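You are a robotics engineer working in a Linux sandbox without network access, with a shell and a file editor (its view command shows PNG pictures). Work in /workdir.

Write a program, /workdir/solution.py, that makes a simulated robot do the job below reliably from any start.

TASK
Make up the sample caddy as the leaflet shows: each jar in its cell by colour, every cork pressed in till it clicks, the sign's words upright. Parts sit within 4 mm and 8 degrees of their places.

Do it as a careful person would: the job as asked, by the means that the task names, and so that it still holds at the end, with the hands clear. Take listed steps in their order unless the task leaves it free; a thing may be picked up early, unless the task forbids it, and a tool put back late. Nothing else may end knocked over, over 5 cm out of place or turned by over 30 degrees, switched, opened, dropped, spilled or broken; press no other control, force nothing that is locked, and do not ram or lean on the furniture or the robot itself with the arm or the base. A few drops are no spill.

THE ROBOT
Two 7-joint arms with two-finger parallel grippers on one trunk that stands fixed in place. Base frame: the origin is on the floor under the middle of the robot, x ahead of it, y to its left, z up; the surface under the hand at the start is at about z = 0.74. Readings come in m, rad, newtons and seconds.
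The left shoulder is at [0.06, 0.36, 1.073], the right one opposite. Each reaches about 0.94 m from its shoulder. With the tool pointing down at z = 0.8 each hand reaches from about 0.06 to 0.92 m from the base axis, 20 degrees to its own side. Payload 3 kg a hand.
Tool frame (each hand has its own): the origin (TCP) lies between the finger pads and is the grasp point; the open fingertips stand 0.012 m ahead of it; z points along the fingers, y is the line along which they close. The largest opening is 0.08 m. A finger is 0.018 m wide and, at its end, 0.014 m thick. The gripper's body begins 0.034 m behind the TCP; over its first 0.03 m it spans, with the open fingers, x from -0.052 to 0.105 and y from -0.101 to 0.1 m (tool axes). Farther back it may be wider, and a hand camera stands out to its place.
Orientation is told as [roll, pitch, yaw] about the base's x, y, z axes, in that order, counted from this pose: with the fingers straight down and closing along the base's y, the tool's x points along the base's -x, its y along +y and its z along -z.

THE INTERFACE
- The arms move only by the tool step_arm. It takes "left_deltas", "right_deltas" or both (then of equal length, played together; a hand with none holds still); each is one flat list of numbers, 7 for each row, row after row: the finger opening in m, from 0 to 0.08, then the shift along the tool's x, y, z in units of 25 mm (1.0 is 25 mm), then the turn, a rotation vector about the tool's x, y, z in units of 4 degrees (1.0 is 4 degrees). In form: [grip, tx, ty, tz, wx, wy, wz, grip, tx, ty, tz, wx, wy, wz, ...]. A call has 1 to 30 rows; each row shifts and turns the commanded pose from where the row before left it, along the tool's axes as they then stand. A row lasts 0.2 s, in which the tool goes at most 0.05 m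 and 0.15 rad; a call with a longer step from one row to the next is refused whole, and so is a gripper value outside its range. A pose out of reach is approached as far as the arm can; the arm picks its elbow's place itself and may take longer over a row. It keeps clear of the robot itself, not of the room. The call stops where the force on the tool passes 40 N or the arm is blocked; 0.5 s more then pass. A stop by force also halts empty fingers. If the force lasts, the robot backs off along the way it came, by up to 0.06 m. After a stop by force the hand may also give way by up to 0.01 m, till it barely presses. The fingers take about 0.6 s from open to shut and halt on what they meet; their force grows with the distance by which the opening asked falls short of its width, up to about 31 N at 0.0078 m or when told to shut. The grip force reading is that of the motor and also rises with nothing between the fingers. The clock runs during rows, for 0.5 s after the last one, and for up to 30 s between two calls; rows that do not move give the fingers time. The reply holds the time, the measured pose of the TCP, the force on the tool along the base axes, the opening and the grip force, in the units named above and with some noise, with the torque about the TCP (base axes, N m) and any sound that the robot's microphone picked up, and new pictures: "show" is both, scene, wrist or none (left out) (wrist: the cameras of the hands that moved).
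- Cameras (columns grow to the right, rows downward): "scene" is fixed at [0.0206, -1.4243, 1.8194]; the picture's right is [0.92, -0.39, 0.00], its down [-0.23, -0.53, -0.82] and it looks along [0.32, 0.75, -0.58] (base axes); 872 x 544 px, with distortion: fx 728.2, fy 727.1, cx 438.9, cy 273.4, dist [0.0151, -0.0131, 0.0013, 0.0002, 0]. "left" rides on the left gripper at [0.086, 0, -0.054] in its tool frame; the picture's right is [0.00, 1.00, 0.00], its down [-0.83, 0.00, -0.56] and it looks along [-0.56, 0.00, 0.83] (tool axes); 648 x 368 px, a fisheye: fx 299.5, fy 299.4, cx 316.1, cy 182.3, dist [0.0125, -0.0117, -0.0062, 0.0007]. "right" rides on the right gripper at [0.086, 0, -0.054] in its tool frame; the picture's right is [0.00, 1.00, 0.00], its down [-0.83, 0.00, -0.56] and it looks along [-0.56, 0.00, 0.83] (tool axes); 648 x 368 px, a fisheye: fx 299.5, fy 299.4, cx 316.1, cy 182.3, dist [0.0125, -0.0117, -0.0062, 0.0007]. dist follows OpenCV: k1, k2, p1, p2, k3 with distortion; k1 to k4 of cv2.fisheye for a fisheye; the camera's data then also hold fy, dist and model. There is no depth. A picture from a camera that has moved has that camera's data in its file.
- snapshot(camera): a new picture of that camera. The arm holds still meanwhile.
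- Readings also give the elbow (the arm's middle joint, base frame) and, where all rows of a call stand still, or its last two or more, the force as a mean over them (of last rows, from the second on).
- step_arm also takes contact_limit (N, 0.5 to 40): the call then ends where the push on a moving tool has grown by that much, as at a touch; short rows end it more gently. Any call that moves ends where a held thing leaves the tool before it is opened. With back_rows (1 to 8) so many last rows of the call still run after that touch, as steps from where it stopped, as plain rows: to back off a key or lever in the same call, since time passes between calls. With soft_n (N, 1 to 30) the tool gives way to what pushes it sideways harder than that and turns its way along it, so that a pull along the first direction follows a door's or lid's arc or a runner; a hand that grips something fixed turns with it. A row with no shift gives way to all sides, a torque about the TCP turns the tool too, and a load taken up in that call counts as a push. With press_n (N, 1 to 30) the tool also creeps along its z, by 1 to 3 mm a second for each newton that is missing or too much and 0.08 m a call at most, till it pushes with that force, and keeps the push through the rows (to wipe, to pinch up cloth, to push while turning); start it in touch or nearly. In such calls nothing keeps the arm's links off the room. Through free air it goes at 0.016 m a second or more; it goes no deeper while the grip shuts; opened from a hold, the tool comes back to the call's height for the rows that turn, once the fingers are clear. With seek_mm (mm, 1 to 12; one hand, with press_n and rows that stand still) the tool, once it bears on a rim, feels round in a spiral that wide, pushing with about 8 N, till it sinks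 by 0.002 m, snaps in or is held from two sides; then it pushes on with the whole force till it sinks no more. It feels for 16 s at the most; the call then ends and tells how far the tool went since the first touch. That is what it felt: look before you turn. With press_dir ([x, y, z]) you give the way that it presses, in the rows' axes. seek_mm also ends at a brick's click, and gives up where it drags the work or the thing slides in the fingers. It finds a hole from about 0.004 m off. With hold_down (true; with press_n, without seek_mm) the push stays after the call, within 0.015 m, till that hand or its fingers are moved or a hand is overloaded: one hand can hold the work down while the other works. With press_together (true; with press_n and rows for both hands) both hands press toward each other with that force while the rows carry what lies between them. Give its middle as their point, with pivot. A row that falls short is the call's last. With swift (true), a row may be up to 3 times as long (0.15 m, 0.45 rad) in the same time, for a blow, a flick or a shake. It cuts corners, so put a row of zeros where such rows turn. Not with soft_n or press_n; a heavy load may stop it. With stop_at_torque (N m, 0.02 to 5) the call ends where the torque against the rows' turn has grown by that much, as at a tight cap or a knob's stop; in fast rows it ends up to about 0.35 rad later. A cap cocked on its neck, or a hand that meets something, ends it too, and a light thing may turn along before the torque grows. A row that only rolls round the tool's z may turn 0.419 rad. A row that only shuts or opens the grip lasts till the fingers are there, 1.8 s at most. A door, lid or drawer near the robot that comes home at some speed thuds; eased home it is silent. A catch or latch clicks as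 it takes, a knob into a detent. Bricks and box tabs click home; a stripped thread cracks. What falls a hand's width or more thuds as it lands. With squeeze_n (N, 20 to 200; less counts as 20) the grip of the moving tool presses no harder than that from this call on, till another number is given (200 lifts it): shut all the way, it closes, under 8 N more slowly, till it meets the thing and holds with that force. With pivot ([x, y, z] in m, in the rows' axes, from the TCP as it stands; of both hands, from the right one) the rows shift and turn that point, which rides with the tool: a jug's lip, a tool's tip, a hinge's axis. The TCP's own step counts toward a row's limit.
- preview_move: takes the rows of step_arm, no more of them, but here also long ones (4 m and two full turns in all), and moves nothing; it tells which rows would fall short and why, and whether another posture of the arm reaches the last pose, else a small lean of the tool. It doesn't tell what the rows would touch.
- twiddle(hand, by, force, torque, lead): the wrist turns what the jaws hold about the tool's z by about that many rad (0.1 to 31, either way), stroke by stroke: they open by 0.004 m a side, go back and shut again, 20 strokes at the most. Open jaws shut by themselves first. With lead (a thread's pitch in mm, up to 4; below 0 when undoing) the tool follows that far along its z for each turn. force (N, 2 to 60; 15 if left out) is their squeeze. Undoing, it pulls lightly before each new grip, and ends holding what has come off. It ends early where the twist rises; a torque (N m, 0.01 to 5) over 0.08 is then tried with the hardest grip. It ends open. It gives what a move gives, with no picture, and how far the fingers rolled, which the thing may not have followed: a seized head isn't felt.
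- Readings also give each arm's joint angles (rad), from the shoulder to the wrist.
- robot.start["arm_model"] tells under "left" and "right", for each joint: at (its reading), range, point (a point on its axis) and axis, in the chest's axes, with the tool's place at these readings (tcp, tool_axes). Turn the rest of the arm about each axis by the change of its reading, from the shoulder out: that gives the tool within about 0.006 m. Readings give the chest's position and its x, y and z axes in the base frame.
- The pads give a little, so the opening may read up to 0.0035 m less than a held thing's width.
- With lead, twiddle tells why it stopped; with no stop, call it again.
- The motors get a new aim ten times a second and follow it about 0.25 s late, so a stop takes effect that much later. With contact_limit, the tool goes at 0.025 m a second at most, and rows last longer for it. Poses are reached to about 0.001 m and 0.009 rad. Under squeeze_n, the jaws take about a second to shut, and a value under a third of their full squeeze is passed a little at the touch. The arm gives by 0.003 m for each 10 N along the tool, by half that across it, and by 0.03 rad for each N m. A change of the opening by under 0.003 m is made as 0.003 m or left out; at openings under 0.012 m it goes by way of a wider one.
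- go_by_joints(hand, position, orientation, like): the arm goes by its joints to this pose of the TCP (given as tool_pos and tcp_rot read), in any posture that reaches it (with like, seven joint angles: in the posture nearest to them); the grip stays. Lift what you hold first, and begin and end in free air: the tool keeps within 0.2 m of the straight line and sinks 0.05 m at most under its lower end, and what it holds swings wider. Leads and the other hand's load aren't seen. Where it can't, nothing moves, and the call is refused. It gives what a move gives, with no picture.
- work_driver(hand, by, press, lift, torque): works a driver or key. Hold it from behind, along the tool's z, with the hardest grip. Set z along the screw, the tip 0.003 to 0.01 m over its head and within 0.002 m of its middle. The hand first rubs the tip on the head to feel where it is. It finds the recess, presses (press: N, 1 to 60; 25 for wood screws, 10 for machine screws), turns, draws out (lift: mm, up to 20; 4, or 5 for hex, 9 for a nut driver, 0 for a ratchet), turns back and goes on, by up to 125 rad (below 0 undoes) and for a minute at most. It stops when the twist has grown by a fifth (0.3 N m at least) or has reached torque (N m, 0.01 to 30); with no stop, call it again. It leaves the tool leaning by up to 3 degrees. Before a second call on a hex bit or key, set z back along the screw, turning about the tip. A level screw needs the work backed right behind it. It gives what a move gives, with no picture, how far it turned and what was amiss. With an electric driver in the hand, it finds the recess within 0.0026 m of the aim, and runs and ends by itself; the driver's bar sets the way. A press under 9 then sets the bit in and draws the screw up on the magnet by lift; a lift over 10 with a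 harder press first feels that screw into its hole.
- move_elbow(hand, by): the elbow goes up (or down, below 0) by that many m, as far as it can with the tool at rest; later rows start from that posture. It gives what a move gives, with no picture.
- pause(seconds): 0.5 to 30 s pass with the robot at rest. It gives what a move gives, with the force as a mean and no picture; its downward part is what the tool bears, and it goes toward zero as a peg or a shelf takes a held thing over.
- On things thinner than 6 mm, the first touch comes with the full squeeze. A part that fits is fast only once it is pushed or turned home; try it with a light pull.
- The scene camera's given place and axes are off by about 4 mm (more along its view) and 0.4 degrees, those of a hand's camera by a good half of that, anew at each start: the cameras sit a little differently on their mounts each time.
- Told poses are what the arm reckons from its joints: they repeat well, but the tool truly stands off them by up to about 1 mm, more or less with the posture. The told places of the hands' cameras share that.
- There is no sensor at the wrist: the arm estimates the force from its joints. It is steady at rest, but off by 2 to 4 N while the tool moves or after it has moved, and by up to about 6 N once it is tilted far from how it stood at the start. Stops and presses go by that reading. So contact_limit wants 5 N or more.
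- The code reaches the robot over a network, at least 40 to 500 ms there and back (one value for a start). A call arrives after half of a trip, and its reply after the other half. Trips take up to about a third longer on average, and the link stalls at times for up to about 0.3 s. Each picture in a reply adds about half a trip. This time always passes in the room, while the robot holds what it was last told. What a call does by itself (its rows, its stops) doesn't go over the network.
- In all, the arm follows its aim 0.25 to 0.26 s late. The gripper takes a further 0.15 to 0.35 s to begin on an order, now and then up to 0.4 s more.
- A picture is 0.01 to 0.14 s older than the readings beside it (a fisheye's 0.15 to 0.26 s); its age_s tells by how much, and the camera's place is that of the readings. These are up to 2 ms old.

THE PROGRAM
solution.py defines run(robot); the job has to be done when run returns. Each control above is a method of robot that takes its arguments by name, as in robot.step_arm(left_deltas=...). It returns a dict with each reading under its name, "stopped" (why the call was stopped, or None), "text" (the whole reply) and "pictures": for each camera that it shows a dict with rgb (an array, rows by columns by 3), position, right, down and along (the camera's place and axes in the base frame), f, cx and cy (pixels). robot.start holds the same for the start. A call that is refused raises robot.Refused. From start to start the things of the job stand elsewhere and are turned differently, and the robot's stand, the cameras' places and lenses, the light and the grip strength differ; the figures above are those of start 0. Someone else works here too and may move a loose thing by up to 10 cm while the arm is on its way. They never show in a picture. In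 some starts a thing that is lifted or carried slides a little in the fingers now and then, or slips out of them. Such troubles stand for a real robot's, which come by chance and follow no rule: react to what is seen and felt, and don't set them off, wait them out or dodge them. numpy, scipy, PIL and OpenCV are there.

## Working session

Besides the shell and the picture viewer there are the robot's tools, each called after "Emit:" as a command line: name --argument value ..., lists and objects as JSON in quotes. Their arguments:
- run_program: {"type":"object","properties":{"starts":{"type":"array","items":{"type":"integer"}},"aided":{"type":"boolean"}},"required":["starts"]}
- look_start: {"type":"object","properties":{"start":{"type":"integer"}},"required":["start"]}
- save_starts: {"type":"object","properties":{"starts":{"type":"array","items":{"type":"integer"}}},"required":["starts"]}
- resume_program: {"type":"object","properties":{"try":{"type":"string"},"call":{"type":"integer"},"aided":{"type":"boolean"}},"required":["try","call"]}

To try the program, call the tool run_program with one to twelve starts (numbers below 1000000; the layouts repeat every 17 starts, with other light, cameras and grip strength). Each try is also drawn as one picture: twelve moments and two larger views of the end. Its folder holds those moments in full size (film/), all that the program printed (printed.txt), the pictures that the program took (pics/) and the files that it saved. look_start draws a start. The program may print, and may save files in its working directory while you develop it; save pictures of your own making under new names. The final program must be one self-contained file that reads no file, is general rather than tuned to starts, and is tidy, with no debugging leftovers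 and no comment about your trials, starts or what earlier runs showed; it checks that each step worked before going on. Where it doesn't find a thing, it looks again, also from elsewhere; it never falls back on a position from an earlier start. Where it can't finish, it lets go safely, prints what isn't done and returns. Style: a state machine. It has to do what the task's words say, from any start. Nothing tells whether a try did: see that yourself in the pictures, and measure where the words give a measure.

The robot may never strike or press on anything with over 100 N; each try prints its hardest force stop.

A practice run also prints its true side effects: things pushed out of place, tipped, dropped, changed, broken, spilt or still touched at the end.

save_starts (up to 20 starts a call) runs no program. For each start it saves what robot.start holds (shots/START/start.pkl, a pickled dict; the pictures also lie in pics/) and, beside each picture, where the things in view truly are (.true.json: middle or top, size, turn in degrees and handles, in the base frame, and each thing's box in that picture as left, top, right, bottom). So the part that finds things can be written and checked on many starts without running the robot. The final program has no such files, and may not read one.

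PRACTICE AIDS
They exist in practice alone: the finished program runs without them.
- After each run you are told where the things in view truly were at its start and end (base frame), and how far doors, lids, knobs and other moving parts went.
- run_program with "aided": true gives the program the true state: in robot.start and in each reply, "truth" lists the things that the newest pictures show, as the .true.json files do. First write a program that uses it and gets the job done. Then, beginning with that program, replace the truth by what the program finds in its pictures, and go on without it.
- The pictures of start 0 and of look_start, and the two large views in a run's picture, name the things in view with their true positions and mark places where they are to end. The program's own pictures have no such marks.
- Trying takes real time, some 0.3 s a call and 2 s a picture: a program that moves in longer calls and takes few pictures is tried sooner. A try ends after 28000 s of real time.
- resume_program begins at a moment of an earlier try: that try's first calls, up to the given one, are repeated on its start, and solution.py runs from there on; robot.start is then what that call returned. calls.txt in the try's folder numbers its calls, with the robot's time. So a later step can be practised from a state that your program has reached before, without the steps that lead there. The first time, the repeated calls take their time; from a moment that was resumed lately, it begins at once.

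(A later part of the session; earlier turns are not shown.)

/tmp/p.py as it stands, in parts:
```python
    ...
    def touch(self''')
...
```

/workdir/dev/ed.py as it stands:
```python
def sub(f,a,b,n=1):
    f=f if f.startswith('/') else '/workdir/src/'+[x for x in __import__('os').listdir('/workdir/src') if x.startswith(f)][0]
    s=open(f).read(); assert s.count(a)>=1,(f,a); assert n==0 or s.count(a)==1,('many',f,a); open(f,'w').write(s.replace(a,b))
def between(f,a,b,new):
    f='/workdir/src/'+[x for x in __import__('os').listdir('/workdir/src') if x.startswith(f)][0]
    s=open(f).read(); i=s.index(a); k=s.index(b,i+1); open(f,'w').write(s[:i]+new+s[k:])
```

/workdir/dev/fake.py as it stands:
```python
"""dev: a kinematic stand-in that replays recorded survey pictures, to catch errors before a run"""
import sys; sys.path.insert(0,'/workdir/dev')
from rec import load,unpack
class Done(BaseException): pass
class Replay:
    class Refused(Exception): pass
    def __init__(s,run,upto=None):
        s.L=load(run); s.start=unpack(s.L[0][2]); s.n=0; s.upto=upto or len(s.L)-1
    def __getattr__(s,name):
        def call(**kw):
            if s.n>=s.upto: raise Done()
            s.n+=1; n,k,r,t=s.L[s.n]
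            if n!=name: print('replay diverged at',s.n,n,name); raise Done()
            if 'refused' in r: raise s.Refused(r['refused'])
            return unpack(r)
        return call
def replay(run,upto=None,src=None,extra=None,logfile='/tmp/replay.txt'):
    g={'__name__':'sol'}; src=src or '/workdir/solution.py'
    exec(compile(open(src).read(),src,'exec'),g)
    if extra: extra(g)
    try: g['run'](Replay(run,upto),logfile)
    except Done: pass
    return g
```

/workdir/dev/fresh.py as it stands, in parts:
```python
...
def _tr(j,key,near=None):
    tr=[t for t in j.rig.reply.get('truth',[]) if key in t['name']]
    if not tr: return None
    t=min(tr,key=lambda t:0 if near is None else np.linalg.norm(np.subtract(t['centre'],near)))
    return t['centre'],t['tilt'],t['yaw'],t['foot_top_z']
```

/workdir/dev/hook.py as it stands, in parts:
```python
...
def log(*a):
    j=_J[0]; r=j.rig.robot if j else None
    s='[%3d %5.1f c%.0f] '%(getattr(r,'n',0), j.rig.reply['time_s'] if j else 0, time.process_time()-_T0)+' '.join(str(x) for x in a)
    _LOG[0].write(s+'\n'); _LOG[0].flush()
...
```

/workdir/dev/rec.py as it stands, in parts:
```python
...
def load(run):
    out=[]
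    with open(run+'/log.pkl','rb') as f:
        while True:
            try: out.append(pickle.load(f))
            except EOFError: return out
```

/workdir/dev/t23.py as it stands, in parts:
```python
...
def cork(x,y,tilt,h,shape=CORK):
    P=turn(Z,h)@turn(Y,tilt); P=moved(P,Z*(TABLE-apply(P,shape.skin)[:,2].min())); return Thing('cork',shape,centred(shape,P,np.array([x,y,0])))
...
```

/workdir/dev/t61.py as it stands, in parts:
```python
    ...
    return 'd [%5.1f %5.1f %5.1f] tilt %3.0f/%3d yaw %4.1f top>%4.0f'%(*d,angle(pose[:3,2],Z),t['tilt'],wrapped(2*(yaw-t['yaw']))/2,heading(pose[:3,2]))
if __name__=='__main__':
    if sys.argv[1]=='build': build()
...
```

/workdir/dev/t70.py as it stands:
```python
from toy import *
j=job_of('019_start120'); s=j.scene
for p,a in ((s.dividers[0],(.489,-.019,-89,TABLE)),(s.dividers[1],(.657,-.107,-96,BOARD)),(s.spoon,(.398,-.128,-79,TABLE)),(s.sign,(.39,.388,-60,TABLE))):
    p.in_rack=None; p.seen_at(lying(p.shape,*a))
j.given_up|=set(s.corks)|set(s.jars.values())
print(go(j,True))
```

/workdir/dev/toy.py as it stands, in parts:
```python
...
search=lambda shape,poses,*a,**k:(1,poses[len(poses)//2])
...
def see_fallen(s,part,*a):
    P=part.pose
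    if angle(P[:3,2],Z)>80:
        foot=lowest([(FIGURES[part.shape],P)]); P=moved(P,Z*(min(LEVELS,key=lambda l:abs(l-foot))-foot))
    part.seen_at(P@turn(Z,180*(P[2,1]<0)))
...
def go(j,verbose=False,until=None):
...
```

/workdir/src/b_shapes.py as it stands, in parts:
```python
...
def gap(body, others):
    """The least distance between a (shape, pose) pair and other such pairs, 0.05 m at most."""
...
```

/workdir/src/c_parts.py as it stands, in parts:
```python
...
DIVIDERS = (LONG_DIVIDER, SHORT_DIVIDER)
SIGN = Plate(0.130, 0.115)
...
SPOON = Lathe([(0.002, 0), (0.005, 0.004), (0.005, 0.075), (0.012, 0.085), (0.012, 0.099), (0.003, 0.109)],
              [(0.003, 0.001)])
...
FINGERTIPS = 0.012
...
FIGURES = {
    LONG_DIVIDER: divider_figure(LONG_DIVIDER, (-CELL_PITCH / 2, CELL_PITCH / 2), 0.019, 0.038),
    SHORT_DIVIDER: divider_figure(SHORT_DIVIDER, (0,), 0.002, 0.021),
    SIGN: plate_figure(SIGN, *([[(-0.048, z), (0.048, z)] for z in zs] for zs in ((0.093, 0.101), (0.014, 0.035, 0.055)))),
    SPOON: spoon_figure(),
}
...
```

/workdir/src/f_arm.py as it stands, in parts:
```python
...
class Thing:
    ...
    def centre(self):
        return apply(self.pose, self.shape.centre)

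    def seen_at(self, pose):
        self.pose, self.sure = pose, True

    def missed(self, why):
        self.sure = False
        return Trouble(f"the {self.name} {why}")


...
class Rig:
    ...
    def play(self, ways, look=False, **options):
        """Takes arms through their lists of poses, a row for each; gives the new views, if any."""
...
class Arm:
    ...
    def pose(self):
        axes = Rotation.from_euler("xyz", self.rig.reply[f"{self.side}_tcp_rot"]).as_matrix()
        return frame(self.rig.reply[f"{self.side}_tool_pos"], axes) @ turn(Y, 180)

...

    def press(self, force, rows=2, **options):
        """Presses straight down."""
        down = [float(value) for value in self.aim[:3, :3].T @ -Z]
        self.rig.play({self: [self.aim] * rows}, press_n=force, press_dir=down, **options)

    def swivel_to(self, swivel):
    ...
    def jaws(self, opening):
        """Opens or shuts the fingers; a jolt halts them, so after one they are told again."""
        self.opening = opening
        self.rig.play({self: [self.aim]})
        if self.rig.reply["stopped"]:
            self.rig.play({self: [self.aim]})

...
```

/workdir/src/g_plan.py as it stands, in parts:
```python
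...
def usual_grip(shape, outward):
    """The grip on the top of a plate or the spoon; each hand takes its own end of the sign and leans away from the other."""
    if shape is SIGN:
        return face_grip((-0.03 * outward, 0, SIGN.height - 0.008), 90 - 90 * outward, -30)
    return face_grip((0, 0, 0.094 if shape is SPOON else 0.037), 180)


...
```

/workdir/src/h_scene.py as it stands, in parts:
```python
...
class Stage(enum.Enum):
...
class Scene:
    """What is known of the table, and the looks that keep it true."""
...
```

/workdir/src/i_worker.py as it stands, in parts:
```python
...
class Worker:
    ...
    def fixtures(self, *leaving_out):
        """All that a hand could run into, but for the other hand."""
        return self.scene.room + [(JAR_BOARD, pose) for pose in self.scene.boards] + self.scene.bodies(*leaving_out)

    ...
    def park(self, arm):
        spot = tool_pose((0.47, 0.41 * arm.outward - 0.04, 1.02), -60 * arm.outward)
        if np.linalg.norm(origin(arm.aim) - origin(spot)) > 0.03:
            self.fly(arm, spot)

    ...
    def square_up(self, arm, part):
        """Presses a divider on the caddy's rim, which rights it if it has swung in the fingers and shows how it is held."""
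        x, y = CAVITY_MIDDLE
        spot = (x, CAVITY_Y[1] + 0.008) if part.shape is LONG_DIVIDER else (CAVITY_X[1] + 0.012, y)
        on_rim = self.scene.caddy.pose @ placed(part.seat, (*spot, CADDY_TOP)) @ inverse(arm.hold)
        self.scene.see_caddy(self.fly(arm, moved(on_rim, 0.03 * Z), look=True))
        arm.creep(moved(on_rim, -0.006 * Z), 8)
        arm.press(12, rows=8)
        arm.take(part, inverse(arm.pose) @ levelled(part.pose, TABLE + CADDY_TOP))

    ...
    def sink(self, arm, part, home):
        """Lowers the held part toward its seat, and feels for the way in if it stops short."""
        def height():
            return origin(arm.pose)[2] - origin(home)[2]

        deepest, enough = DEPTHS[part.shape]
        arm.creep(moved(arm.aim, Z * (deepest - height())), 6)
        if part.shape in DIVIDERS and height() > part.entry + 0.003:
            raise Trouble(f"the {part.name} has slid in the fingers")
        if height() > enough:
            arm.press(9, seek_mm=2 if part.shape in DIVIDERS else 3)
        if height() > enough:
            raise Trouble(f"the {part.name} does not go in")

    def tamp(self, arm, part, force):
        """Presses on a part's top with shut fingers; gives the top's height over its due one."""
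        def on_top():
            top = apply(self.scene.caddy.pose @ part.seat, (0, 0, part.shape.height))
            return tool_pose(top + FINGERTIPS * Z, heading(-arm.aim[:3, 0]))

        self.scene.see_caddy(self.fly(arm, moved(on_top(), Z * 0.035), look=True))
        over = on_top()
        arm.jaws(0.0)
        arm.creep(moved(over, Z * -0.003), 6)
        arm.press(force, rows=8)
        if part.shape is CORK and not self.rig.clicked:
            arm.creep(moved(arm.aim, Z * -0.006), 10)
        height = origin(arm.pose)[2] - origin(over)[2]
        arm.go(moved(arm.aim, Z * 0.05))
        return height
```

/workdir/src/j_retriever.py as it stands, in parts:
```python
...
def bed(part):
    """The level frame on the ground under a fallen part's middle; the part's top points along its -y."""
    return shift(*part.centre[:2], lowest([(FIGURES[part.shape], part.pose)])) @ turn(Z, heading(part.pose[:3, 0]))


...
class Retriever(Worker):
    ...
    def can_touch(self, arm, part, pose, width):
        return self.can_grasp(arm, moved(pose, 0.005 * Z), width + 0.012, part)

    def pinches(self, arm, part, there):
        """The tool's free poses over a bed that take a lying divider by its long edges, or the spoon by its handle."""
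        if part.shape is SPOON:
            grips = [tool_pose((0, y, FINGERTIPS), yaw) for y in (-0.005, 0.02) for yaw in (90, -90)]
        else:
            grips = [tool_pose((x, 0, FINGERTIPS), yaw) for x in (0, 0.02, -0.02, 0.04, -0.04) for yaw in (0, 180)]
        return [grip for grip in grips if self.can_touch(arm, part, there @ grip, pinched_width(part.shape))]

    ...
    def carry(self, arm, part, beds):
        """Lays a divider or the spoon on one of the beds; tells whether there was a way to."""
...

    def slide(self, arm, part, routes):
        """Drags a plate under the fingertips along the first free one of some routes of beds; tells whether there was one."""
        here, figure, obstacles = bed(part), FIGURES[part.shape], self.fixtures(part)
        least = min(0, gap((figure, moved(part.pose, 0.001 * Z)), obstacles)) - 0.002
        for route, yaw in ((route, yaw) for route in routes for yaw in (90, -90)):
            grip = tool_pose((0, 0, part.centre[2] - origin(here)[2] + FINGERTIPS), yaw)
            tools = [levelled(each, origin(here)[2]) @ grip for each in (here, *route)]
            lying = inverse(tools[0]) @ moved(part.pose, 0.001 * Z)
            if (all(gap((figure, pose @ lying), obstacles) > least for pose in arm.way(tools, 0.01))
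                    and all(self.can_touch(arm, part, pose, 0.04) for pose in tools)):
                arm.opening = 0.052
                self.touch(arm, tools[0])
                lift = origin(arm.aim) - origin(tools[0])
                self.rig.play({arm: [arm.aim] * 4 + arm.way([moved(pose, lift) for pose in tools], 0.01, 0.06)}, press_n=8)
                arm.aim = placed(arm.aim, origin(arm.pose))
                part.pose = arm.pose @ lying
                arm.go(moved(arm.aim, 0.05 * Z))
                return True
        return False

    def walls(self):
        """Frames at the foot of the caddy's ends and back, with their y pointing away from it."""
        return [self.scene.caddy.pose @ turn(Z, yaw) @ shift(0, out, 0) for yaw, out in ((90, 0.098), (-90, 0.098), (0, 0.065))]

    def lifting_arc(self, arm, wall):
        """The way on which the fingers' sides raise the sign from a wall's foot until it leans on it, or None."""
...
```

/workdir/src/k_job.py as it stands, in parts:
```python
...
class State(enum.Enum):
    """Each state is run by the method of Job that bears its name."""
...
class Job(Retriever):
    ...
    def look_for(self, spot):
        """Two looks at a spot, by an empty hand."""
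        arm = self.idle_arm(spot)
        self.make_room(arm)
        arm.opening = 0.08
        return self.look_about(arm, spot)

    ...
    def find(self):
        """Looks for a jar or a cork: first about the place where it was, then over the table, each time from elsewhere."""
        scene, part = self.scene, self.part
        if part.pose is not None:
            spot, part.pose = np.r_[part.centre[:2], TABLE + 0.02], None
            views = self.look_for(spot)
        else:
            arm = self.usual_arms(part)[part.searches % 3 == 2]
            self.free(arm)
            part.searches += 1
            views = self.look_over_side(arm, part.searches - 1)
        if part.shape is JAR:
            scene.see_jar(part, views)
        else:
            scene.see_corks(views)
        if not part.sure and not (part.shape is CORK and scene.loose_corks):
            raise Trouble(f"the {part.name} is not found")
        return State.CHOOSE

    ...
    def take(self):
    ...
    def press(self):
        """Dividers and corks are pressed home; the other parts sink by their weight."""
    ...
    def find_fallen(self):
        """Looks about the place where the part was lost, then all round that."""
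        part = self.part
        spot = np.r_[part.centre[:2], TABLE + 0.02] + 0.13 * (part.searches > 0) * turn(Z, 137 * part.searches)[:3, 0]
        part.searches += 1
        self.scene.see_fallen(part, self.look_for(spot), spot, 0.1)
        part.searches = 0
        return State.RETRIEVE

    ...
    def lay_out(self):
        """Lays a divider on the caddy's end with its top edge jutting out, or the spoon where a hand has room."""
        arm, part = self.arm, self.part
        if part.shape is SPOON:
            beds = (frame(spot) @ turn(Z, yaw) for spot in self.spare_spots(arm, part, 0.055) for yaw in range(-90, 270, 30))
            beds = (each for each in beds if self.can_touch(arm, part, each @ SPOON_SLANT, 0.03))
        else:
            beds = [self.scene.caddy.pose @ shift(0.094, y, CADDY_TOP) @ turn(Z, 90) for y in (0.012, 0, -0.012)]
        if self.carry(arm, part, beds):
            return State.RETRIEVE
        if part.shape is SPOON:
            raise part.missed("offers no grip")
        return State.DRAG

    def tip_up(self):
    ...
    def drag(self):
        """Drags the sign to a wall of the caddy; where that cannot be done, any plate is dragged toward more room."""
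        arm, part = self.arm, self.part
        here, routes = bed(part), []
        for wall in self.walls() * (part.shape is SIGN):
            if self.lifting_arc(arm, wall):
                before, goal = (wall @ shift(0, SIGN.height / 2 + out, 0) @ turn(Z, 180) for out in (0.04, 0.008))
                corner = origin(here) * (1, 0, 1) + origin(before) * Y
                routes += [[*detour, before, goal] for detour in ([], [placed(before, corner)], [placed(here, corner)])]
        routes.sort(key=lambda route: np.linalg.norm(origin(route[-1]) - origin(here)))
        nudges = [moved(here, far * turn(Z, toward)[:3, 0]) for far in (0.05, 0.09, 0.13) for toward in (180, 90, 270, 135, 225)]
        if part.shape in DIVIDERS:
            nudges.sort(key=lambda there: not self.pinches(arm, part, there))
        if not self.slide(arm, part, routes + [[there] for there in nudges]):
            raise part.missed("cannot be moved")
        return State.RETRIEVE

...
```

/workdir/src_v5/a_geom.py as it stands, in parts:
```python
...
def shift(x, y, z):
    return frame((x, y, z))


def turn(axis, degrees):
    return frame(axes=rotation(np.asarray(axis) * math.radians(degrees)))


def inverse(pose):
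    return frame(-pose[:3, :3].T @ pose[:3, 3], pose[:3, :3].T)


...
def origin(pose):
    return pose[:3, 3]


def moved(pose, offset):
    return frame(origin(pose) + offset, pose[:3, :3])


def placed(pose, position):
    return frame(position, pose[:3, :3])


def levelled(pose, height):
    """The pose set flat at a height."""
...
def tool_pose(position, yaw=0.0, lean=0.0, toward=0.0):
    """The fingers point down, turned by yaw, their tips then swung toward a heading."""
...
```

View /workdir/v/a.png

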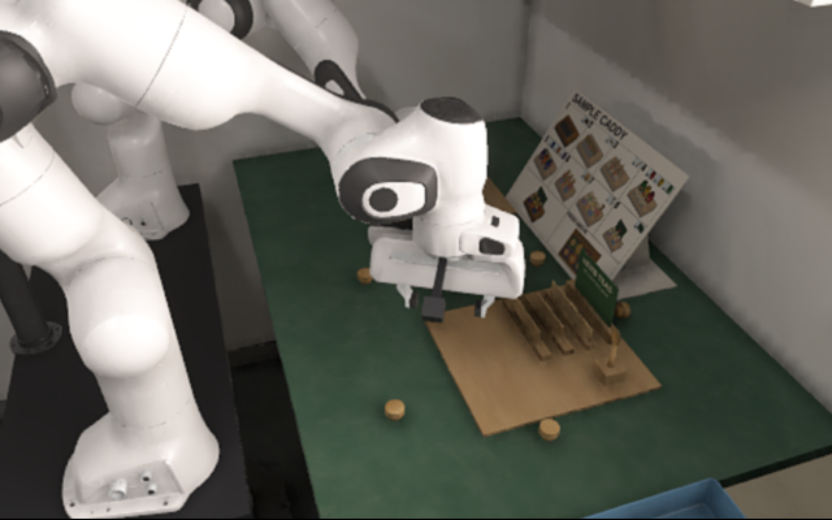

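```bash
cd /workdir; for r in 018_start102 015_start51 014_start34; do echo $r; awk '/== bring_caddy/{f=1} /== calibrate/{if(f) exit} f' runs/$r/log.txt | cut -c1-175 | head -14; done; for r in runs/01[89]_*; do awk '/== bring_caddy/{f=1} /== calibrate/{if(f) exit} f' $r/log.txt | grep -A1 "contact_limit': 9" | cut -c19-170 | tr '\n' ' ' | cut -c1-190; echo; done
```

```text
018_start102
[  4  12.9 c10] == bring_caddy 
[  5  25.8 c11]   play r 11   [470.1 -450.4 1020.4] err [0.1 -0.4 0.4] [-0.04 0.16 0.22] w 80.1 F [-0.8, 0.6, 1.1] j3 -0.3 
[  6  30.4 c11]   play l 14 L  [651.6 7.5 865.9] err [-0.3 0.4 -0.1] [-0.22 -0.05 0.15] w 50.1 F [0.2, 1.4, -0.2] j3 0.2 
[  6  30.4 c11]     settle 0.91 [657.2 -45.2 740.0] tilt 0.0 yaw 12.1 moved [2.3 0.6 0.0]
[  6  30.4 c11]   see_caddy 
[  7  31.5 c11]   play l 2   [654.7 7.5 806.6] err [0.7 -0.3 0.6] [-0.22 -0.05 -0.02] w 50.1 F [1.0, -0.3, 0.7] j3 0.2 
[  8  33.4 c11]   play l 4  {'contact_limit': 9} [654.2 7.7 775.5] err [0.2 -0.1 -0.5] [-0.14 0.09 -0.02] w 50.1 F [0.9, -0.1, 0.0] j3 0.1 
[  9  34.6 c11]   play l 1   [654.3 9.6 775.3] err [0.0 0.0 0.0] [-0.02 0.11 -0.02] w 25.5 F [-0.9, 3.4, -0.8] j3 0.1 
[ 10  37.0 c11]   play l 5  {'contact_limit': 30} [653.7 8.5 817.1] err [-0.6 -1.1 -0.2] [-0.00 0.00 -0.14] w 25.5 F [0.3, -0.2, -12.4] j3 0.2 
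[ 11  43.4 c11]   play l 29   [459.1 -185.7 787.7] err [-0.1 -2.0 0.4] [-0.52 -0.00 0.64] w 25.5 F [0.9, 0.0, -10.6] j3 0.5 
[ 12  44.5 c11]   play l 2  {'contact_limit': 14} [459.7 -185.7 775.3] err [0.5 -2.0 1.0] [0.06 0.23 0.01] w 25.5 F [-0.5, 0.5, -8.7] j3 0.5 
[ 13  45.8 c11]   play l 1   [459.7 -186.0 774.9] err [0.0 0.0 0.0] [0.00 0.11 0.01] w 49.5 F [0.5, 0.7, -0.5] j3 0.5 
[ 14  46.8 c11]   play l 2   [459.2 -185.1 834.6] err [-0.5 1.0 -0.3] [0.00 0.11 0.01] w 49.5 F [0.0, 0.6, -1.3] j3 0.5 
015_start51
[  4   9.9 c8] == bring_caddy 
[  5  21.2 c9]   play r 11   [470.0 -450.9 1020.3] err [0.0 -0.9 0.3] [-0.00 0.00 0.10] w 80.0 F [0.2, -0.8, 1.8] j3 -0.3 
[  6  25.3 c9]   play l 14 L  [651.7 8.3 866.1] err [1.0 -0.6 0.1] [-0.00 0.00 0.29] w 50.0 F [0.0, -0.4, -0.1] j3 0.1 
[  6  25.3 c9]     settle 0.77 [655.9 -45.0 740.0] tilt 0.0 yaw 12.3 moved [2.0 -0.9 0.0]
[  6  25.3 c9]   see_caddy  | vs truth [0.9 -2.0 0.0] tilt 0 yaw 12.0
[  7  26.4 c9]   play l 2   [653.6 8.0 805.9] err [1.1 -0.0 -0.1] [-0.00 0.00 -0.06] w 50.0 F [-0.1, -1.7, 1.3] j3 0.1 
[  8  28.2 c9]   play l 4  {'contact_limit': 9} [653.0 8.2 776.4] err [0.5 0.2 0.4] [-0.00 0.00 -0.06] w 50.0 F [-1.1, -0.9, 0.8] j3 0.1 
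[  9  29.4 c9]   play l 1   [653.0 9.5 776.2] err [0.5 1.5 0.2] [0.10 0.08 -0.12] w 25.5 F [-3.0, 2.3, 0.3] j3 0.1 
[ 10  31.8 c9]   play l 5  {'contact_limit': 30} [652.5 8.9 817.9] err [0.0 0.9 -0.1] [-0.00 0.00 -0.01] w 25.5 F [-0.6, -0.2, -10.9] j3 0.1  | vs truth [0.5 -1.6 0.8] tilt 0 
[ 11  38.2 c9]   play l 29   [464.7 -184.1 787.5] err [0.9 -0.3 -0.7] [-0.46 -0.17 0.51] w 25.5 F [-0.9, 0.6, -10.0] j3 0.4  | vs truth [-1.1 -0.9 0.1] tilt 1 yaw -90.0
[ 12  39.4 c9]   play l 2  {'contact_limit': 14} [465.2 -183.8 776.2] err [1.4 0.0 1.0] [0.06 0.23 -0.06] w 25.5 F [-1.6, 3.3, -5.5] j3 0.4  | vs truth [-1.7 0.1 0.2] tilt 0 y
[ 13  40.5 c9]   play l 1   [464.7 -183.8 775.2] err [0.9 0.0 0.0] [0.06 0.23 -0.06] w 50.5 F [0.0, -0.1, 0.3] j3 0.4 
[ 14  41.5 c9]   play l 2   [464.8 -183.7 834.9] err [1.1 0.2 -0.3] [-0.06 0.23 -0.06] w 50.5 F [-0.3, 0.5, 0.5] j3 0.5 
014_start34
[  4   9.5 c5] == bring_caddy 
[  5  17.4 c5]   play r 11   [399.1 -450.4 1020.2] err [-0.9 -0.4 0.2] [0.14 -0.21 0.10] w 80.1 F [-0.2, 0.4, -1.8] j3 -0.3 
[  6  21.5 c5]   play l 14 L  [649.9 8.1 865.7] err [-0.9 -0.3 -0.3] [0.11 0.02 -0.08] w 50.0 F [-0.8, 1.0, 1.4] j3 0.0 
[  6  21.5 c5]     settle 0.68 [652.3 -46.6 740.0] tilt 0.0 yaw 12.0 moved [-1.5 -2.0 0.0]
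[  6  21.5 c5]   see_caddy  | vs truth [-2.7 -3.6 0.0] tilt 0 yaw 12.0
[  7  22.5 c5]   play l 2   [648.8 6.2 805.8] err [-0.4 -0.2 -0.2] [0.11 0.02 -0.21] w 50.0 F [-0.4, -0.1, 0.9] j3 0.0 
[  8  24.3 c5]   play l 4  {'contact_limit': 9} [648.6 6.3 776.3] err [-0.6 -0.1 0.3] [-0.00 0.00 -0.32] w 50.0 F [0.0, 0.8, 0.9] j3 0.0 
[  9  26.0 c5]   play l 1   [648.6 8.3 775.0] err [0.0 0.0 0.0] [-0.02 0.11 -0.03] w 25.5 F [2.0, 2.1, 0.6] j3 0.0 
[ 10  28.3 c5]   play l 5  {'contact_limit': 30} [648.3 7.0 817.9] err [-0.3 -1.3 0.9] [0.09 0.14 -0.21] w 25.5 F [-0.5, 1.9, -10.3] j3 0.0  | vs truth [-3.1 -2.9 -0.2] tilt 0
[ 11  34.5 c5]   play l 28   [464.2 -179.9 787.9] err [-0.3 -2.1 0.9] [-0.63 -0.12 0.65] w 25.5 F [-0.7, -0.1, -10.5] j3 0.4  | vs truth [-2.4 3.1 0.7] tilt 1 yaw -89.0
[ 12  35.6 c5]   play l 2  {'contact_limit': 14} [464.7 -180.1 775.4] err [0.2 -2.3 1.4] [0.06 0.11 0.14] w 25.5 F [-2.6, 4.5, -6.2] j3 0.4  | vs truth [-2.9 3.6 0.5] tilt 0 y
[ 13  36.8 c5]   play l 1   [464.8 -180.2 774.7] err [0.0 0.0 0.0] [0.00 0.11 0.02] w 50.4 F [-0.1, 1.1, 0.7] j3 0.4 
[ 14  37.7 c6]   play l 2   [464.3 -179.7 834.2] err [-0.5 0.6 -0.5] [0.06 0.11 0.02] w 50.4 F [0.6, 0.8, 0.5] j3 0.4 
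play l 4  {'contact_limit': 9} [654.2 7.7 775.5] err [0.2 -0.1 -0.5] [-0.14 0.09 -0.02] w 50.1 F [0.9, -0.1, 0.0] j3 0.1  play l 1   [654.3 9.6 775.3] err [0.0 0.0 0.0] [-0.02 0.11 -0.02] w 

play l 4  {'contact_limit': 9} [736.5 112.1 775.7] err [0.2 -0.5 -0.3] [-0.01 0.11 -0.10] w 49.9 F [-0.5, -0.9, 1.5] j3 0.3  play l 1   [736.4 113.1 775.7] err [0.1 0.5 -0.3] [-0.01 0.11 0.1

play l 4  {'contact_limit': 9} [768.9 112.6 776.4] err [0.2 0.9 0.4] [0.03 0.11 0.31] w 50.1 F [-0.9, 1.1, 2.0] j3 0.3  play l 1   [768.3 110.8 776.8] err [-0.4 -0.9 0.8] [0.03 0.11 0.19] w 

play l 4  {'contact_limit': 9} [748.8 54.2 775.9] err [0.2 -0.2 -0.1] [0.00 0.00 -0.12] w 49.9 F [0.2, 0.5, 3.4] j3 0.2  play l 1   [749.0 54.5 776.1] err [0.4 0.1 0.1] [0.00 0.00 -0.12] w 2

play r 4  {'contact_limit': 9} [711.7 -38.9 776.0] err [0.4 0.1 0.0] [-0.09 0.13 0.10] w 50.0 F [-0.7, -0.9, 0.7] j3 0.1  play r 1   [711.5 -38.6 775.9] err [0.2 0.4 -0.1] [-0.09 0.13 -0.02]

play l 4  {'contact_limit': 9} [706.8 -15.9 776.7] err [-0.2 -1.1 0.7] [-0.07 0.15 0.08] w 50.1 F [0.1, 0.6, 1.2] j3 0.3  play l 1   [706.1 -15.7 776.1] err [-0.9 -0.9 0.1] [-0.11 0.04 0.25]

play r 4  {'contact_limit': 9} [717.1 29.8 776.2] err [0.1 0.2 0.2] [0.09 -0.07 0.06] w 49.9 F [-1.0, -1.1, 0.4] j3 0.0  play r 1   [717.0 29.3 776.2] err [-0.0 -0.3 0.2] [-0.07 -0.09 0.06] 

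play l 4  {'contact_limit': 9} [656.5 8.3 774.5] err [-0.1 0.1 -1.5] [-0.15 0.14 0.22] w 50.0 F [-0.3, -0.2, -0.3] j3 0.3  play l 1   [658.2 8.4 775.8] err [1.6 0.2 -0.2] [-0.19 -0.09 0.22] 

play l 4  {'contact_limit': 9} [721.3 108.9 776.3] err [-0.5 -0.4 0.3] [0.11 -0.01 0.24] w 50.0 F [0.4, 1.9, 1.9] j3 0.1  play l 1   [721.7 109.9 776.5] err [-0.1 0.6 0.5] [0.10 -0.12 0.24] 

play l 4  {'contact_limit': 9} [673.2 152.7 776.7] err [0.3 0.1 0.7] [-0.20 0.03 -0.13] w 50.0 F [-1.1, -1.3, 1.2] j3 0.1  play l 1   [672.8 153.0 775.9] err [-0.1 0.4 -0.1] [-0.13 0.11 -0.0

play l 4  {'contact_limit': 9} [685.2 61.8 776.1] err [0.3 -0.5 0.1] [0.00 -0.00 0.09] w 50.0 F [-0.2, -1.3, 2.9] j3 0.2  play l 1   [685.3 61.9 775.7] err [0.4 -0.4 -0.3] [0.00 -0.00 0.44] 

play l 4  {'contact_limit': 9} [770.2 157.8 775.4] err [-0.2 0.2 -0.6] [0.11 -0.00 -0.19] w 50.0 F [-3.2, -0.5, 0.4] j3 0.3  play l 1   [769.8 157.0 775.6] err [-0.6 -0.6 -0.4] [0.11 -0.00 -

play l 4  {'contact_limit': 9} [650.5 9.1 796.5] err [-0.2 -0.8 -0.1] [0.25 -0.06 -0.17] w 49.9 F [-1.1, -0.7, 0.2] j3 0.1    TEXT ['stopped in row 3 (left hand): TOUCH'] 

play l 4  {'contact_limit': 9} [741.1 112.3 776.7] err [1.0 -0.5 0.7] [0.12 -0.11 -0.01] w 50.0 F [-0.5, -2.1, 2.5] j3 0.4  play l 1   [741.5 113.4 776.9] err [1.4 0.6 0.9] [0.12 -0.11 -0.01

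play l 4  {'contact_limit': 9} [684.4 121.1 776.0] err [0.1 1.0 0.0] [-0.10 0.05 0.08] w 50.1 F [-1.2, 2.9, 3.1] j3 0.3  play l 1   [683.8 119.6 776.1] err [-0.5 -0.5 0.1] [-0.10 0.05 0.14] 

play l 4  {'contact_limit': 9} [687.4 55.0 776.3] err [-0.4 -0.7 0.3] [0.17 0.00 0.11] w 50.0 F [0.5, 0.7, 1.5] j3 0.2  play l 1   [686.6 54.8 775.4] err [-1.2 -0.9 -0.6] [0.17 0.00 -0.00] w

play l 4  {'contact_limit': 9} [765.8 108.3 776.3] err [0.2 0.1 0.3] [0.03 0.11 0.11] w 50.1 F [-0.5, -0.8, 0.7] j3 0.4  play l 1   [766.3 109.9 776.1] err [0.0 0.0 0.0] [0.03 0.11 0.11] w 9

play l 4  {'contact_limit': 9} [748.6 50.9 776.6] err [0.4 -0.7 0.6] [0.10 -0.06 0.12] w 50.0 F [0.4, -1.1, 0.8] j3 0.2  play l 1   [749.2 52.3 776.7] err [1.0 0.7 0.7] [0.10 -0.06 0.17] w 2

play l 4  {'contact_limit': 9} [704.5 -16.7 776.5] err [-0.3 -0.2 0.5] [0.25 0.03 0.12] w 50.0 F [-0.9, 2.0, 2.1] j3 0.3  play l 1   [704.7 -16.6 776.5] err [-0.1 -0.1 0.5] [0.00 0.00 0.00] 

play l 4  {'contact_limit': 9} [685.6 -38.5 776.2] err [-0.2 -0.9 0.2] [0.11 -0.11 -0.20] w 49.9 F [0.5, -0.8, 0.9] j3 0.3  play l 1   [685.6 -38.3 776.1] err [-0.2 -0.7 0.1] [0.11 -0.11 -0.

play l 4  {'contact_limit': 9} [724.9 110.0 777.1] err [-0.3 -0.5 1.1] [-0.13 -0.16 -0.01] w 49.9 F [1.1, 0.5, 0.8] j3 0.1  play l 1   [725.3 110.7 776.9] err [0.1 0.2 0.9] [-0.02 -0.17 0.11

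play r 4  {'contact_limit': 9} [752.9 -21.4 775.9] err [-0.1 0.3 -0.1] [-0.05 0.25 -0.27] w 49.9 F [0.8, -0.3, 1.4] j3 0.3  play r 1   [753.0 -20.5 776.2] err [-0.0 1.2 0.2] [0.03 0.11 -0.38

play l 4  {'contact_limit': 9} [679.0 94.1 776.7] err [0.4 -0.6 0.7] [0.11 0.03 -0.00] w 50.0 F [-0.9, 1.4, 1.2] j3 0.2  play l 1   [678.5 93.9 776.7] err [-0.1 -0.8 0.7] [0.11 0.03 -0.00] w

play l 4  {'contact_limit': 9} [771.3 153.1 775.2] err [-0.5 -0.6 -0.8] [-0.11 0.23 0.12] w 50.0 F [0.7, -0.3, 0.3] j3 0.3  play l 1   [771.4 154.4 775.0] err [-0.4 0.7 -1.0] [0.01 0.23 0.12
```

```bash
cd /workdir/dev; sleep 200; cat /tmp/mk.txt; python3 - <<'EOF'
import pickle,numpy as np,glob,sys
from rec import *
for f in sorted(glob.glob('/workdir/data/toy_*.pkl')):
    d=pickle.load(open(f,'rb')); run=f.split('toy_')[1][:-4]
    tr=[np.array(t['centre']) for t in d['start']['truth'] if 'cork' in t['name']]
    print(run,len(d['corks']),[int(1000*min(np.linalg.norm((p[:3,3]+p[:3,2]*.0115)-t) for t in tr)) for p in d['corks']],len(tr),d['caddy'][:2,3].round(2))
EOF
```

```text
019_start119 the caddy did not come between the fingers
019_start120
019_start121
019_start122
019_start123
019_start124
019_start126
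019_start128
019_start130
019_start120 5 [2, 2, 127, 2, 2] 4 [0.4  0.02]
019_start121 6 [3, 2, 94, 4, 87, 5] 4 [0.4 0.1]
019_start122 4 [95, 4, 6, 101] 4 [0.4  0.02]
019_start123 5 [2, 3, 146, 3, 2] 4 [0.4  0.02]
019_start124 5 [140, 66, 4, 3, 4] 4 [0.4  0.02]
019_start126 5 [7, 7, 6, 2, 136] 4 [0.4  0.02]
019_start128 6 [2, 89, 8, 3, 78, 4] 4 [0.4  0.02]
019_start130 7 [7, 8, 7, 155, 73, 4, 86] 4 [0.4  0.02]
```

```bash
cd /workdir/dev; python3 - <<'EOF'
from ed import *
between('j_','    def slide(self','    def walls(self','''    def slide(self, arm, part, routes):
        """Drags a plate under the fingertips along the first free one of some routes of beds; tells whether there was one."""
        here, figure, obstacles = bed(part), FIGURES[part.shape], self.fixtures(part)
        lifted = moved(part.pose, 0.001 * Z)
        least = min(0, gap((figure, lifted), obstacles)) - 0.002
        for route, yaw in itertools.product(routes, (90, -90)):
            grip = tool_pose((0, 0, part.centre[2] - origin(here)[2]), yaw)
            tips = [levelled(each, origin(here)[2]) @ grip for each in (here, *route)]
            way, lying = arm.way(tips, 0.01, 0.06), inverse(tips[0]) @ lifted
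            if any(gap((figure, pose @ lying), obstacles) < least for pose in way):
                continue
            for lean in (0, 20, -20):
                wrist = shift(0, 0, -0.00015 * abs(lean)) @ turn(Y, lean) @ shift(0, 0, -FINGERTIPS)
                if all(self.can_touch(arm, part, pose @ wrist, 0.04) for pose in tips + way[::6]):
                    arm.opening = 0.052
                    self.touch(arm, tips[0] @ wrist)
                    lift = origin(arm.aim) - origin(tips[0] @ wrist)
                    arm.press(8, [arm.aim] * 4 + [moved(pose @ wrist, lift) for pose in way])
                    part.pose = arm.pose @ inverse(wrist) @ lying
                    arm.aim = placed(arm.aim, origin(arm.pose))
                    arm.go(moved(arm.aim, 0.05 * Z))
                    return True
        return False

''')
sub('f_','''    def press(self, force, rows=2, **options):
        """Presses straight down."""
        down = [float(value) for value in self.aim[:3, :3].T @ -Z]
        self.rig.play({self: [self.aim] * rows}, press_n=force, press_dir=down, **options)
''','''    def press(self, force, way, **options):
        """Presses straight down, all along a way."""
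        down = [float(value) for value in self.aim[:3, :3].T @ -Z]
        self.rig.play({self: way}, press_n=force, press_dir=down, **options)
''')
sub('i_','arm.press(12, rows=8)','arm.press(12, [arm.aim] * 8)')
sub('i_','arm.press(force, rows=8)','arm.press(force, [arm.aim] * 8)')
sub('i_','arm.press(9, seek_mm','arm.press(9, [arm.aim] * 2, seek_mm')
sub('k_','''        nudges = [moved(here, far * turn(Z, toward)[:3, 0]) for far in (0.05, 0.09, 0.13) for toward in (180, 90, 270, 135, 225)]
        if part.shape in DIVIDERS:
            nudges.sort(key=lambda there: not self.pinches(arm, part, there))
''','''        nudges = [moved(here, far * turn(Z, toward)[:3, 0]) for far in (0.05, 0.1) for toward in range(0, 360, 45)]
        nudges.sort(key=lambda there: (part.shape is SIGN or not self.pinches(arm, part, there),
                                       np.linalg.norm(origin(there)[:2] - (0.5, 0.25 * arm.outward))))
''')
sub('k_','''        self.scene.see_fallen(part, self.look_for(spot), spot, 0.1)
        part.searches = 0
''','''        views = self.look_for(spot)
        scene.see_fallen(part, views, spot, 0.1)
        part.searches = 0
        if any(cork.stage is Stage.LOOSE for cork in scene.corks):
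            scene.see_corks(views)
''')
sub('k_','''all round that."""
        part = self.part
''','''all round that; corks nearby have to be known too."""
        scene, part = self.scene, self.part
''')
EOF
grep -n 'press(' ../src/*.py; python3 - <<'EOF'
s=open('toy.py').read()
s+='''
def see_corks(s,views):
    j=JOB[0]; s.loose_corks+=j.unseen; j.unseen=[]
Scene.see_corks=see_corks
JOB=[None]
_jo=job_of
def job_of(run): JOB[0]=_jo(run); return JOB[0]
'''
open('toy.py','w').write(s)
EOF
time python3 t70.py
```

```text
../src/f_arm.py:276:    def press(self, force, way, **options):
../src/i_worker.py:348:        arm.press(12, [arm.aim] * 8)
../src/i_worker.py:397:            arm.press(9, [arm.aim] * 2, seek_mm=2 if part.shape in DIVIDERS else 3)
../src/i_worker.py:411:        arm.press(force, [arm.aim] * 8)
../src/j_retriever.py:127:                    arm.press(8, [arm.aim] * 4 + [moved(pose @ wrist, lift) for pose in way])
../src/k_job.py:315:    def press(self):
../src/k_job.py:464:            with contextlib.suppress(Trouble):
CHOOSE None None None
RETRIEVE sign [0.39  0.388 0.741] -60
TIP_UP sign [0.39  0.388 0.741] -60
DRAG sign [0.39  0.388 0.741] -60
RETRIEVE sign [0.401 0.182 0.739] 180
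TIP_UP sign [0.401 0.182 0.742] 180
RETRIEVE sign [0.401 0.112 0.797] 0
CHOOSE sign [0.401 0.112 0.832] 180
RETRIEVE long divider [ 0.489 -0.019  0.741] -89
LAY_OUT long divider [ 0.489 -0.019  0.741] -89
DRAG long divider [ 0.489 -0.019  0.741] -89
RETRIEVE long divider [ 0.489 -0.119  0.739] -89
LAY_OUT long divider [ 0.489 -0.119  0.742] -89
DRAG long divider [ 0.489 -0.119  0.742] -89
RETRIEVE long divider [ 0.489 -0.219  0.74 ] -89
LAY_OUT long divider [ 0.489 -0.219  0.742] -89
DRAG long divider [ 0.489 -0.219  0.742] -89
RETRIEVE long divider [ 0.454 -0.254  0.74 ] -89
LAY_OUT long divider [ 0.454 -0.254  0.742] -89
RETRIEVE long divider [ 0.411 -0.076  0.783] 0
CHOOSE long divider [ 0.412 -0.064  0.836] 180
INSERT long divider [ 0.412 -0.064  0.836] 180
PRESS long divider [0.393 0.034 0.774] -90
CHECK long divider [0.393 0.034 0.771] -90
CHOOSE long divider [0.393 0.034 0.774] -90
RETRIEVE first short divider [ 0.657 -0.107  0.75 ] -96
LAY_OUT first short divider [ 0.657 -0.107  0.75 ] -96
DRAG first short divider [ 0.657 -0.107  0.75 ] -96
RETRIEVE first short divider [ 0.586 -0.178  0.748] -96
LAY_OUT first short divider [ 0.586 -0.178  0.75 ] -96
RETRIEVE first short divider [ 0.411 -0.076  0.783] 0
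CHOOSE first short divider [ 0.412 -0.064  0.836] 180
INSERT first short divider [ 0.412 -0.064  0.836] 180
PRESS first short divider [0.393 0.059 0.79 ] 180
CHECK first short divider [0.393 0.059 0.771] 180
CHOOSE first short divider [0.393 0.059 0.774] 180
UNRACK second short divider [ 0.743 -0.122  0.768] -90
INSERT second short divider [ 0.743 -0.122  0.788] -90
PRESS second short divider [0.392 0.01  0.79 ] 180
CHECK second short divider [0.392 0.01  0.771] 180
CHOOSE second short divider [0.392 0.01  0.774] 180
RETRIEVE spoon [ 0.399 -0.128  0.745] -79
LAY_OUT spoon [ 0.399 -0.128  0.745] -79
TROUBLE the spoon offers no grip
RECOVER spoon [ 0.399 -0.128  0.745] -79
CHOOSE spoon [ 0.399 -0.128  0.745] -79
FIND_FALLEN spoon [ 0.399 -0.128  0.745] -79
RETRIEVE spoon [ 0.399 -0.128  0.745] -79
LAY_OUT spoon [ 0.399 -0.128  0.745] -79
TROUBLE the spoon offers no grip
RECOVER spoon [ 0.399 -0.128  0.745] -79
CHOOSE spoon [ 0.399 -0.128  0.745] -79
FIND_FALLEN spoon [ 0.399 -0.128  0.745] -79
RETRIEVE spoon [ 0.399 -0.128  0.745] -79
LAY_OUT spoon [ 0.399 -0.128  0.745] -79
TROUBLE the spoon offers no grip
['retrieve', 'tip_up', 'drag', 'retrieve', 'tip_up', 'retrieve', 'retrieve', 'lay_out', 'drag', 'retrieve', 'lay_out', 'drag', 'retrieve', 'lay_out', 'drag', 'retrieve', 'lay_out', 'retrieve', 'insert', 'press', 'check', 'retrieve', 'lay_out', 'drag', 'retrieve', 'lay_out', 'retrieve', 'insert', 'press', 'check', 'unrack', 'insert', 'press', 'check', 'retrieve', 'lay_out', '!the spoon offers no grip', 'recover', 'find_fallen', 'retrieve', 'lay_out', '!the spoon offers no grip', 'recover', 'find_fallen', 'retrieve', 'lay_out', '!the spoon offers no grip']
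real	0m13.043s
user	0m11.535s
sys	0m0.090s
```

```bash
cd /workdir/dev; python3 - <<'EOF'
from ed import *
sub('j_','''        for route, yaw in itertools.product(routes, (90, -90)):
            grip = tool_pose((0, 0, part.centre[2] - origin(here)[2]), yaw)
''','''        for route, yaw in itertools.product(routes, (0, 180) if part.shape is SPOON else (90, -90)):
            grip = tool_pose((0, 0, 2 * (part.centre[2] - origin(here)[2])), yaw)
''')
sub('j_','Drags a plate under the fingertips','Drags a part under the fingertips')
sub('k_','''        if self.carry(arm, part, beds):
            return State.RETRIEVE
        if part.shape is SPOON:
            raise part.missed("offers no grip")
        return State.DRAG
''','''        return State.RETRIEVE if self.carry(arm, part, beds) else State.DRAG
''')
sub('k_','any plate is dragged toward more room','any part is dragged toward more room')
EOF
cat /tmp/mk.txt | tail -3; grep -h 'DATA.*close' ../runs/019_*/log.txt | wc -l
cat > t73.py <<'EOF'
from toy import *
import re,ast
def setup(run,name,pose):
    j=job_of(run); s=j.scene; part=next(p for p in s.parts if p.name==name)
    for p in s.parts[:s.parts.index(part)] if name!='sign' else []:
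        p.in_rack=None; p.stage=Stage.DONE; p.seen_at(s.caddy.pose@p.seat)
    if name=='spoon': j.unseen=[]
    j.given_up|=set(s.parts)-{part}
    if name!='sign':
        s.sign.in_rack=None; j.park(j.left); j.rig.robot.shut['left']=.003; j.left.jaws(0); j.left.take(s.sign,inverse(usual_grip(SIGN,1)))
    else:
        for p in s.dividers+[s.spoon]: pass
    part.in_rack=None; part.pose=pose(part.shape,s); part.sure=False
    return j,part
def cases():
    for f in sorted(glob.glob('/workdir/data/toy_*.pkl')):
        run=f.split('toy_')[1][:-4]
        for l in open('/workdir/runs/%s/log.txt'%run):
            m=re.search(r'DATA (.*) close \d+ (\{.*)',l)
            if m: yield run,m.group(1),ast.literal_eval(m.group(2))
if __name__=='__main__':
  for k,(run,name,t) in enumerate(cases()):
    if sys.argv[1:] and str(k) not in sys.argv[1:]: continue
    if abs(t['tilt']-90)>8: print(k,run,name,t['centre'],t['tilt'],'skipped'); continue
    for flip in (0,180):
        t0=time.process_time()
        j,part=setup(run,name,lambda sh,s: lying(sh,*t['centre'][:2],t['yaw']+flip,t['foot_top_z'][0]+.001*(name=='spoon')))
        tr=go(j,len(sys.argv)>1); print(k,run,name,t['centre'],t['yaw']+flip,'OK' if part.stage is Stage.DONE else 'FAIL','%.0fs'%(time.process_time()-t0),' '.join(x for x in tr if x not in ('retrieve','find_fallen','recover','press','check'))[:150],flush=True)
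EOF
time python3 t73.py
```

```text
019_start130
019_start131
019_start133
32
0 019_start120 long divider [0.489, -0.019, 0.741] -89.0 OK 5s lay_out drag lay_out drag lay_out drag lay_out insert
0 019_start120 long divider [0.489, -0.019, 0.741] 91.0 OK 6s lay_out drag lay_out drag lay_out drag lay_out insert
1 019_start120 first short divider [0.657, -0.107, 0.749] -96.0 OK 3s lay_out drag lay_out insert
1 019_start120 first short divider [0.657, -0.107, 0.749] 84.0 OK 3s lay_out drag lay_out insert
2 019_start120 spoon [0.398, -0.128, 0.745] -79.0 OK 3s lay_out drag lay_out insert
2 019_start120 spoon [0.398, -0.128, 0.745] 101.0 OK 2s lay_out drag insert
3 019_start120 sign [0.39, 0.388, 0.741] -60.0 OK 2s tip_up drag tip_up insert
3 019_start120 sign [0.39, 0.388, 0.741] 120.0 OK 3s tip_up drag tip_up insert
4 019_start121 second short divider [0.745, -0.172, 0.768] 4 skipped
5 019_start121 spoon [0.845, -0.291, 0.753] 68.0 OK 2s lay_out insert
5 019_start121 spoon [0.845, -0.291, 0.753] 248.0 OK 2s lay_out insert
6 019_start121 sign [0.389, 0.385, 0.741] -60.0 FAIL 9s tip_up drag tip_up drag tip_up drag tip_up drag tip_up drag tip_up drag tip_up drag tip_up drag tip_up drag tip_up drag !the sign offers no grip !the 
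6 019_start121 sign [0.389, 0.385, 0.741] 120.0 FAIL 11s tip_up drag tip_up drag tip_up drag tip_up drag tip_up drag tip_up drag tip_up drag tip_up drag tip_up drag tip_up drag !the sign offers no grip !the 
7 019_start122 long divider [0.596, -0.076, 0.759] -96.0 OK 2s lay_out insert
7 019_start122 long divider [0.596, -0.076, 0.759] 84.0 OK 1s lay_out insert
8 019_start122 first short divider [0.561, -0.09, 0.758] -124.0 OK 1s lay_out insert
8 019_start122 first short divider [0.561, -0.09, 0.758] 56.0 OK 1s lay_out insert
9 019_start122 spoon [0.647, -0.246, 0.753] -118.0 OK 1s insert
9 019_start122 spoon [0.647, -0.246, 0.753] 62.0 OK 1s insert
10 019_start122 sign [0.391, 0.38, 0.741] -60.0 OK 2s tip_up drag tip_up insert
10 019_start122 sign [0.391, 0.38, 0.741] 120.0 OK 2s tip_up drag tip_up insert
11 019_start123 long divider [0.636, -0.097, 0.749] -71.0 FAIL 6s lay_out lay_out lay_out lay_out lay_out lay_out lay_out lay_out lay_out lay_out !the long divider offers no grip !the long divider offers no grip !the
11 019_start123 long divider [0.636, -0.097, 0.749] 109.0 FAIL 6s lay_out lay_out lay_out lay_out lay_out lay_out lay_out lay_out lay_out lay_out !the long divider offers no grip !the long divider offers no grip !the
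12 019_start123 first short divider [0.641, -0.145, 0.752] -99.0 FAIL 6s lay_out lay_out lay_out lay_out lay_out lay_out lay_out lay_out lay_out lay_out !the first short divider offers no grip !the first short divider offer
12 019_start123 first short divider [0.641, -0.145, 0.752] 81.0 FAIL 5s lay_out lay_out lay_out lay_out lay_out lay_out lay_out lay_out lay_out lay_out !the first short divider offers no grip !the first short divider offer
13 019_start123 spoon [0.645, -0.251, 0.753] -121.0 OK 1s insert
13 019_start123 spoon [0.645, -0.251, 0.753] 59.0 OK 1s insert
14 019_start123 sign [0.392, 0.38, 0.741] -60.0 OK 2s tip_up drag tip_up insert
14 019_start123 sign [0.392, 0.38, 0.741] 120.0 OK 2s tip_up drag tip_up insert
15 019_start124 sign [0.739, -0.193, 0.79] -90.0 FAIL 13s tip_up drag tip_up drag tip_up drag tip_up drag tip_up drag tip_up drag tip_up drag tip_up drag tip_up drag tip_up drag !the sign offers no grip !the 
15 019_start124 sign [0.739, -0.193, 0.79] 90.0 FAIL 12s tip_up drag tip_up drag tip_up drag tip_up drag tip_up drag tip_up drag tip_up drag tip_up drag tip_up drag tip_up drag !the sign offers no grip !the 
16 019_start124 spoon [0.677, -0.304, 0.753] -132.0 OK 2s lay_out drag insert
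16 019_start124 spoon [0.677, -0.304, 0.753] 48.0 OK 2s lay_out insert
17 019_start126 long divider [0.753, -0.254, 0.765] 32 skipped
18 019_start126 first short divider [0.594, -0.147, 0.746] -161.0 OK 4s lay_out drag lay_out insert
18 019_start126 first short divider [0.594, -0.147, 0.746] 19.0 OK 4s lay_out drag lay_out insert
19 019_start126 spoon [0.748, -0.347, 0.765] 69.0 OK 2s lay_out insert
19 019_start126 spoon [0.748, -0.347, 0.765] 249.0 OK 1s insert
20 019_start126 sign [0.498, 0.449, 0.741] -60.0 OK 2s tip_up drag tip_up insert
20 019_start126 sign [0.498, 0.449, 0.741] 120.0 OK 2s tip_up drag tip_up insert
21 019_start128 long divider [0.488, -0.053, 0.741] -90.0 OK 1s lay_out insert
21 019_start128 long divider [0.488, -0.053, 0.741] 90.0 OK 1s lay_out insert
22 019_start128 second short divider [0.726, -0.27, 0.761] -89.0 OK 1s lay_out insert
22 019_start128 second short divider [0.726, -0.27, 0.761] 91.0 OK 1s lay_out insert
23 019_start128 spoon [0.682, -0.388, 0.753] -106.0 OK 1s insert
23 019_start128 spoon [0.682, -0.388, 0.753] 74.0 OK 2s lay_out insert
24 019_start130 sign [0.573, -0.092, 0.747] -93.0 FAIL 10s tip_up drag !the sign cannot be moved tip_up drag !the sign cannot be moved tip_up drag !the sign cannot be moved
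24 019_start130 sign [0.573, -0.092, 0.747] 87.0 FAIL 8s tip_up drag !the sign cannot be moved tip_up drag !the sign cannot be moved tip_up drag !the sign cannot be moved
25 019_start130 spoon [0.621, -0.247, 0.753] -120.0 OK 1s insert
25 019_start130 spoon [0.621, -0.247, 0.753] 60.0 OK 1s insert
26 019_start131 sign [0.609, -0.097, 0.749] -90.0 OK 3s tip_up drag tip_up insert
26 019_start131 sign [0.609, -0.097, 0.749] 90.0 OK 3s tip_up drag tip_up insert
27 019_start131 spoon [0.593, -0.195, 0.753] -121.0 OK 1s insert
27 019_start131 spoon [0.593, -0.195, 0.753] 59.0 OK 1s insert
28 019_start133 sign [0.562, -0.058, 0.749] -92.0 FAIL 11s tip_up drag tip_up drag tip_up drag tip_up drag tip_up drag tip_up drag tip_up drag tip_up drag tip_up drag tip_up drag !the sign offers no grip !the 
28 019_start133 sign [0.562, -0.058, 0.749] 88.0 FAIL 13s tip_up drag tip_up drag tip_up drag tip_up drag tip_up drag tip_up drag tip_up drag tip_up drag tip_up drag tip_up drag !the sign offers no grip !the 
29 019_start133 spoon [0.633, -0.162, 0.753] -122.0 OK 1s insert
29 019_start133 spoon [0.633, -0.162, 0.753] 58.0 OK 1s insert
real	3m20.427s
user	3m18.024s
sys	0m0.204s
```

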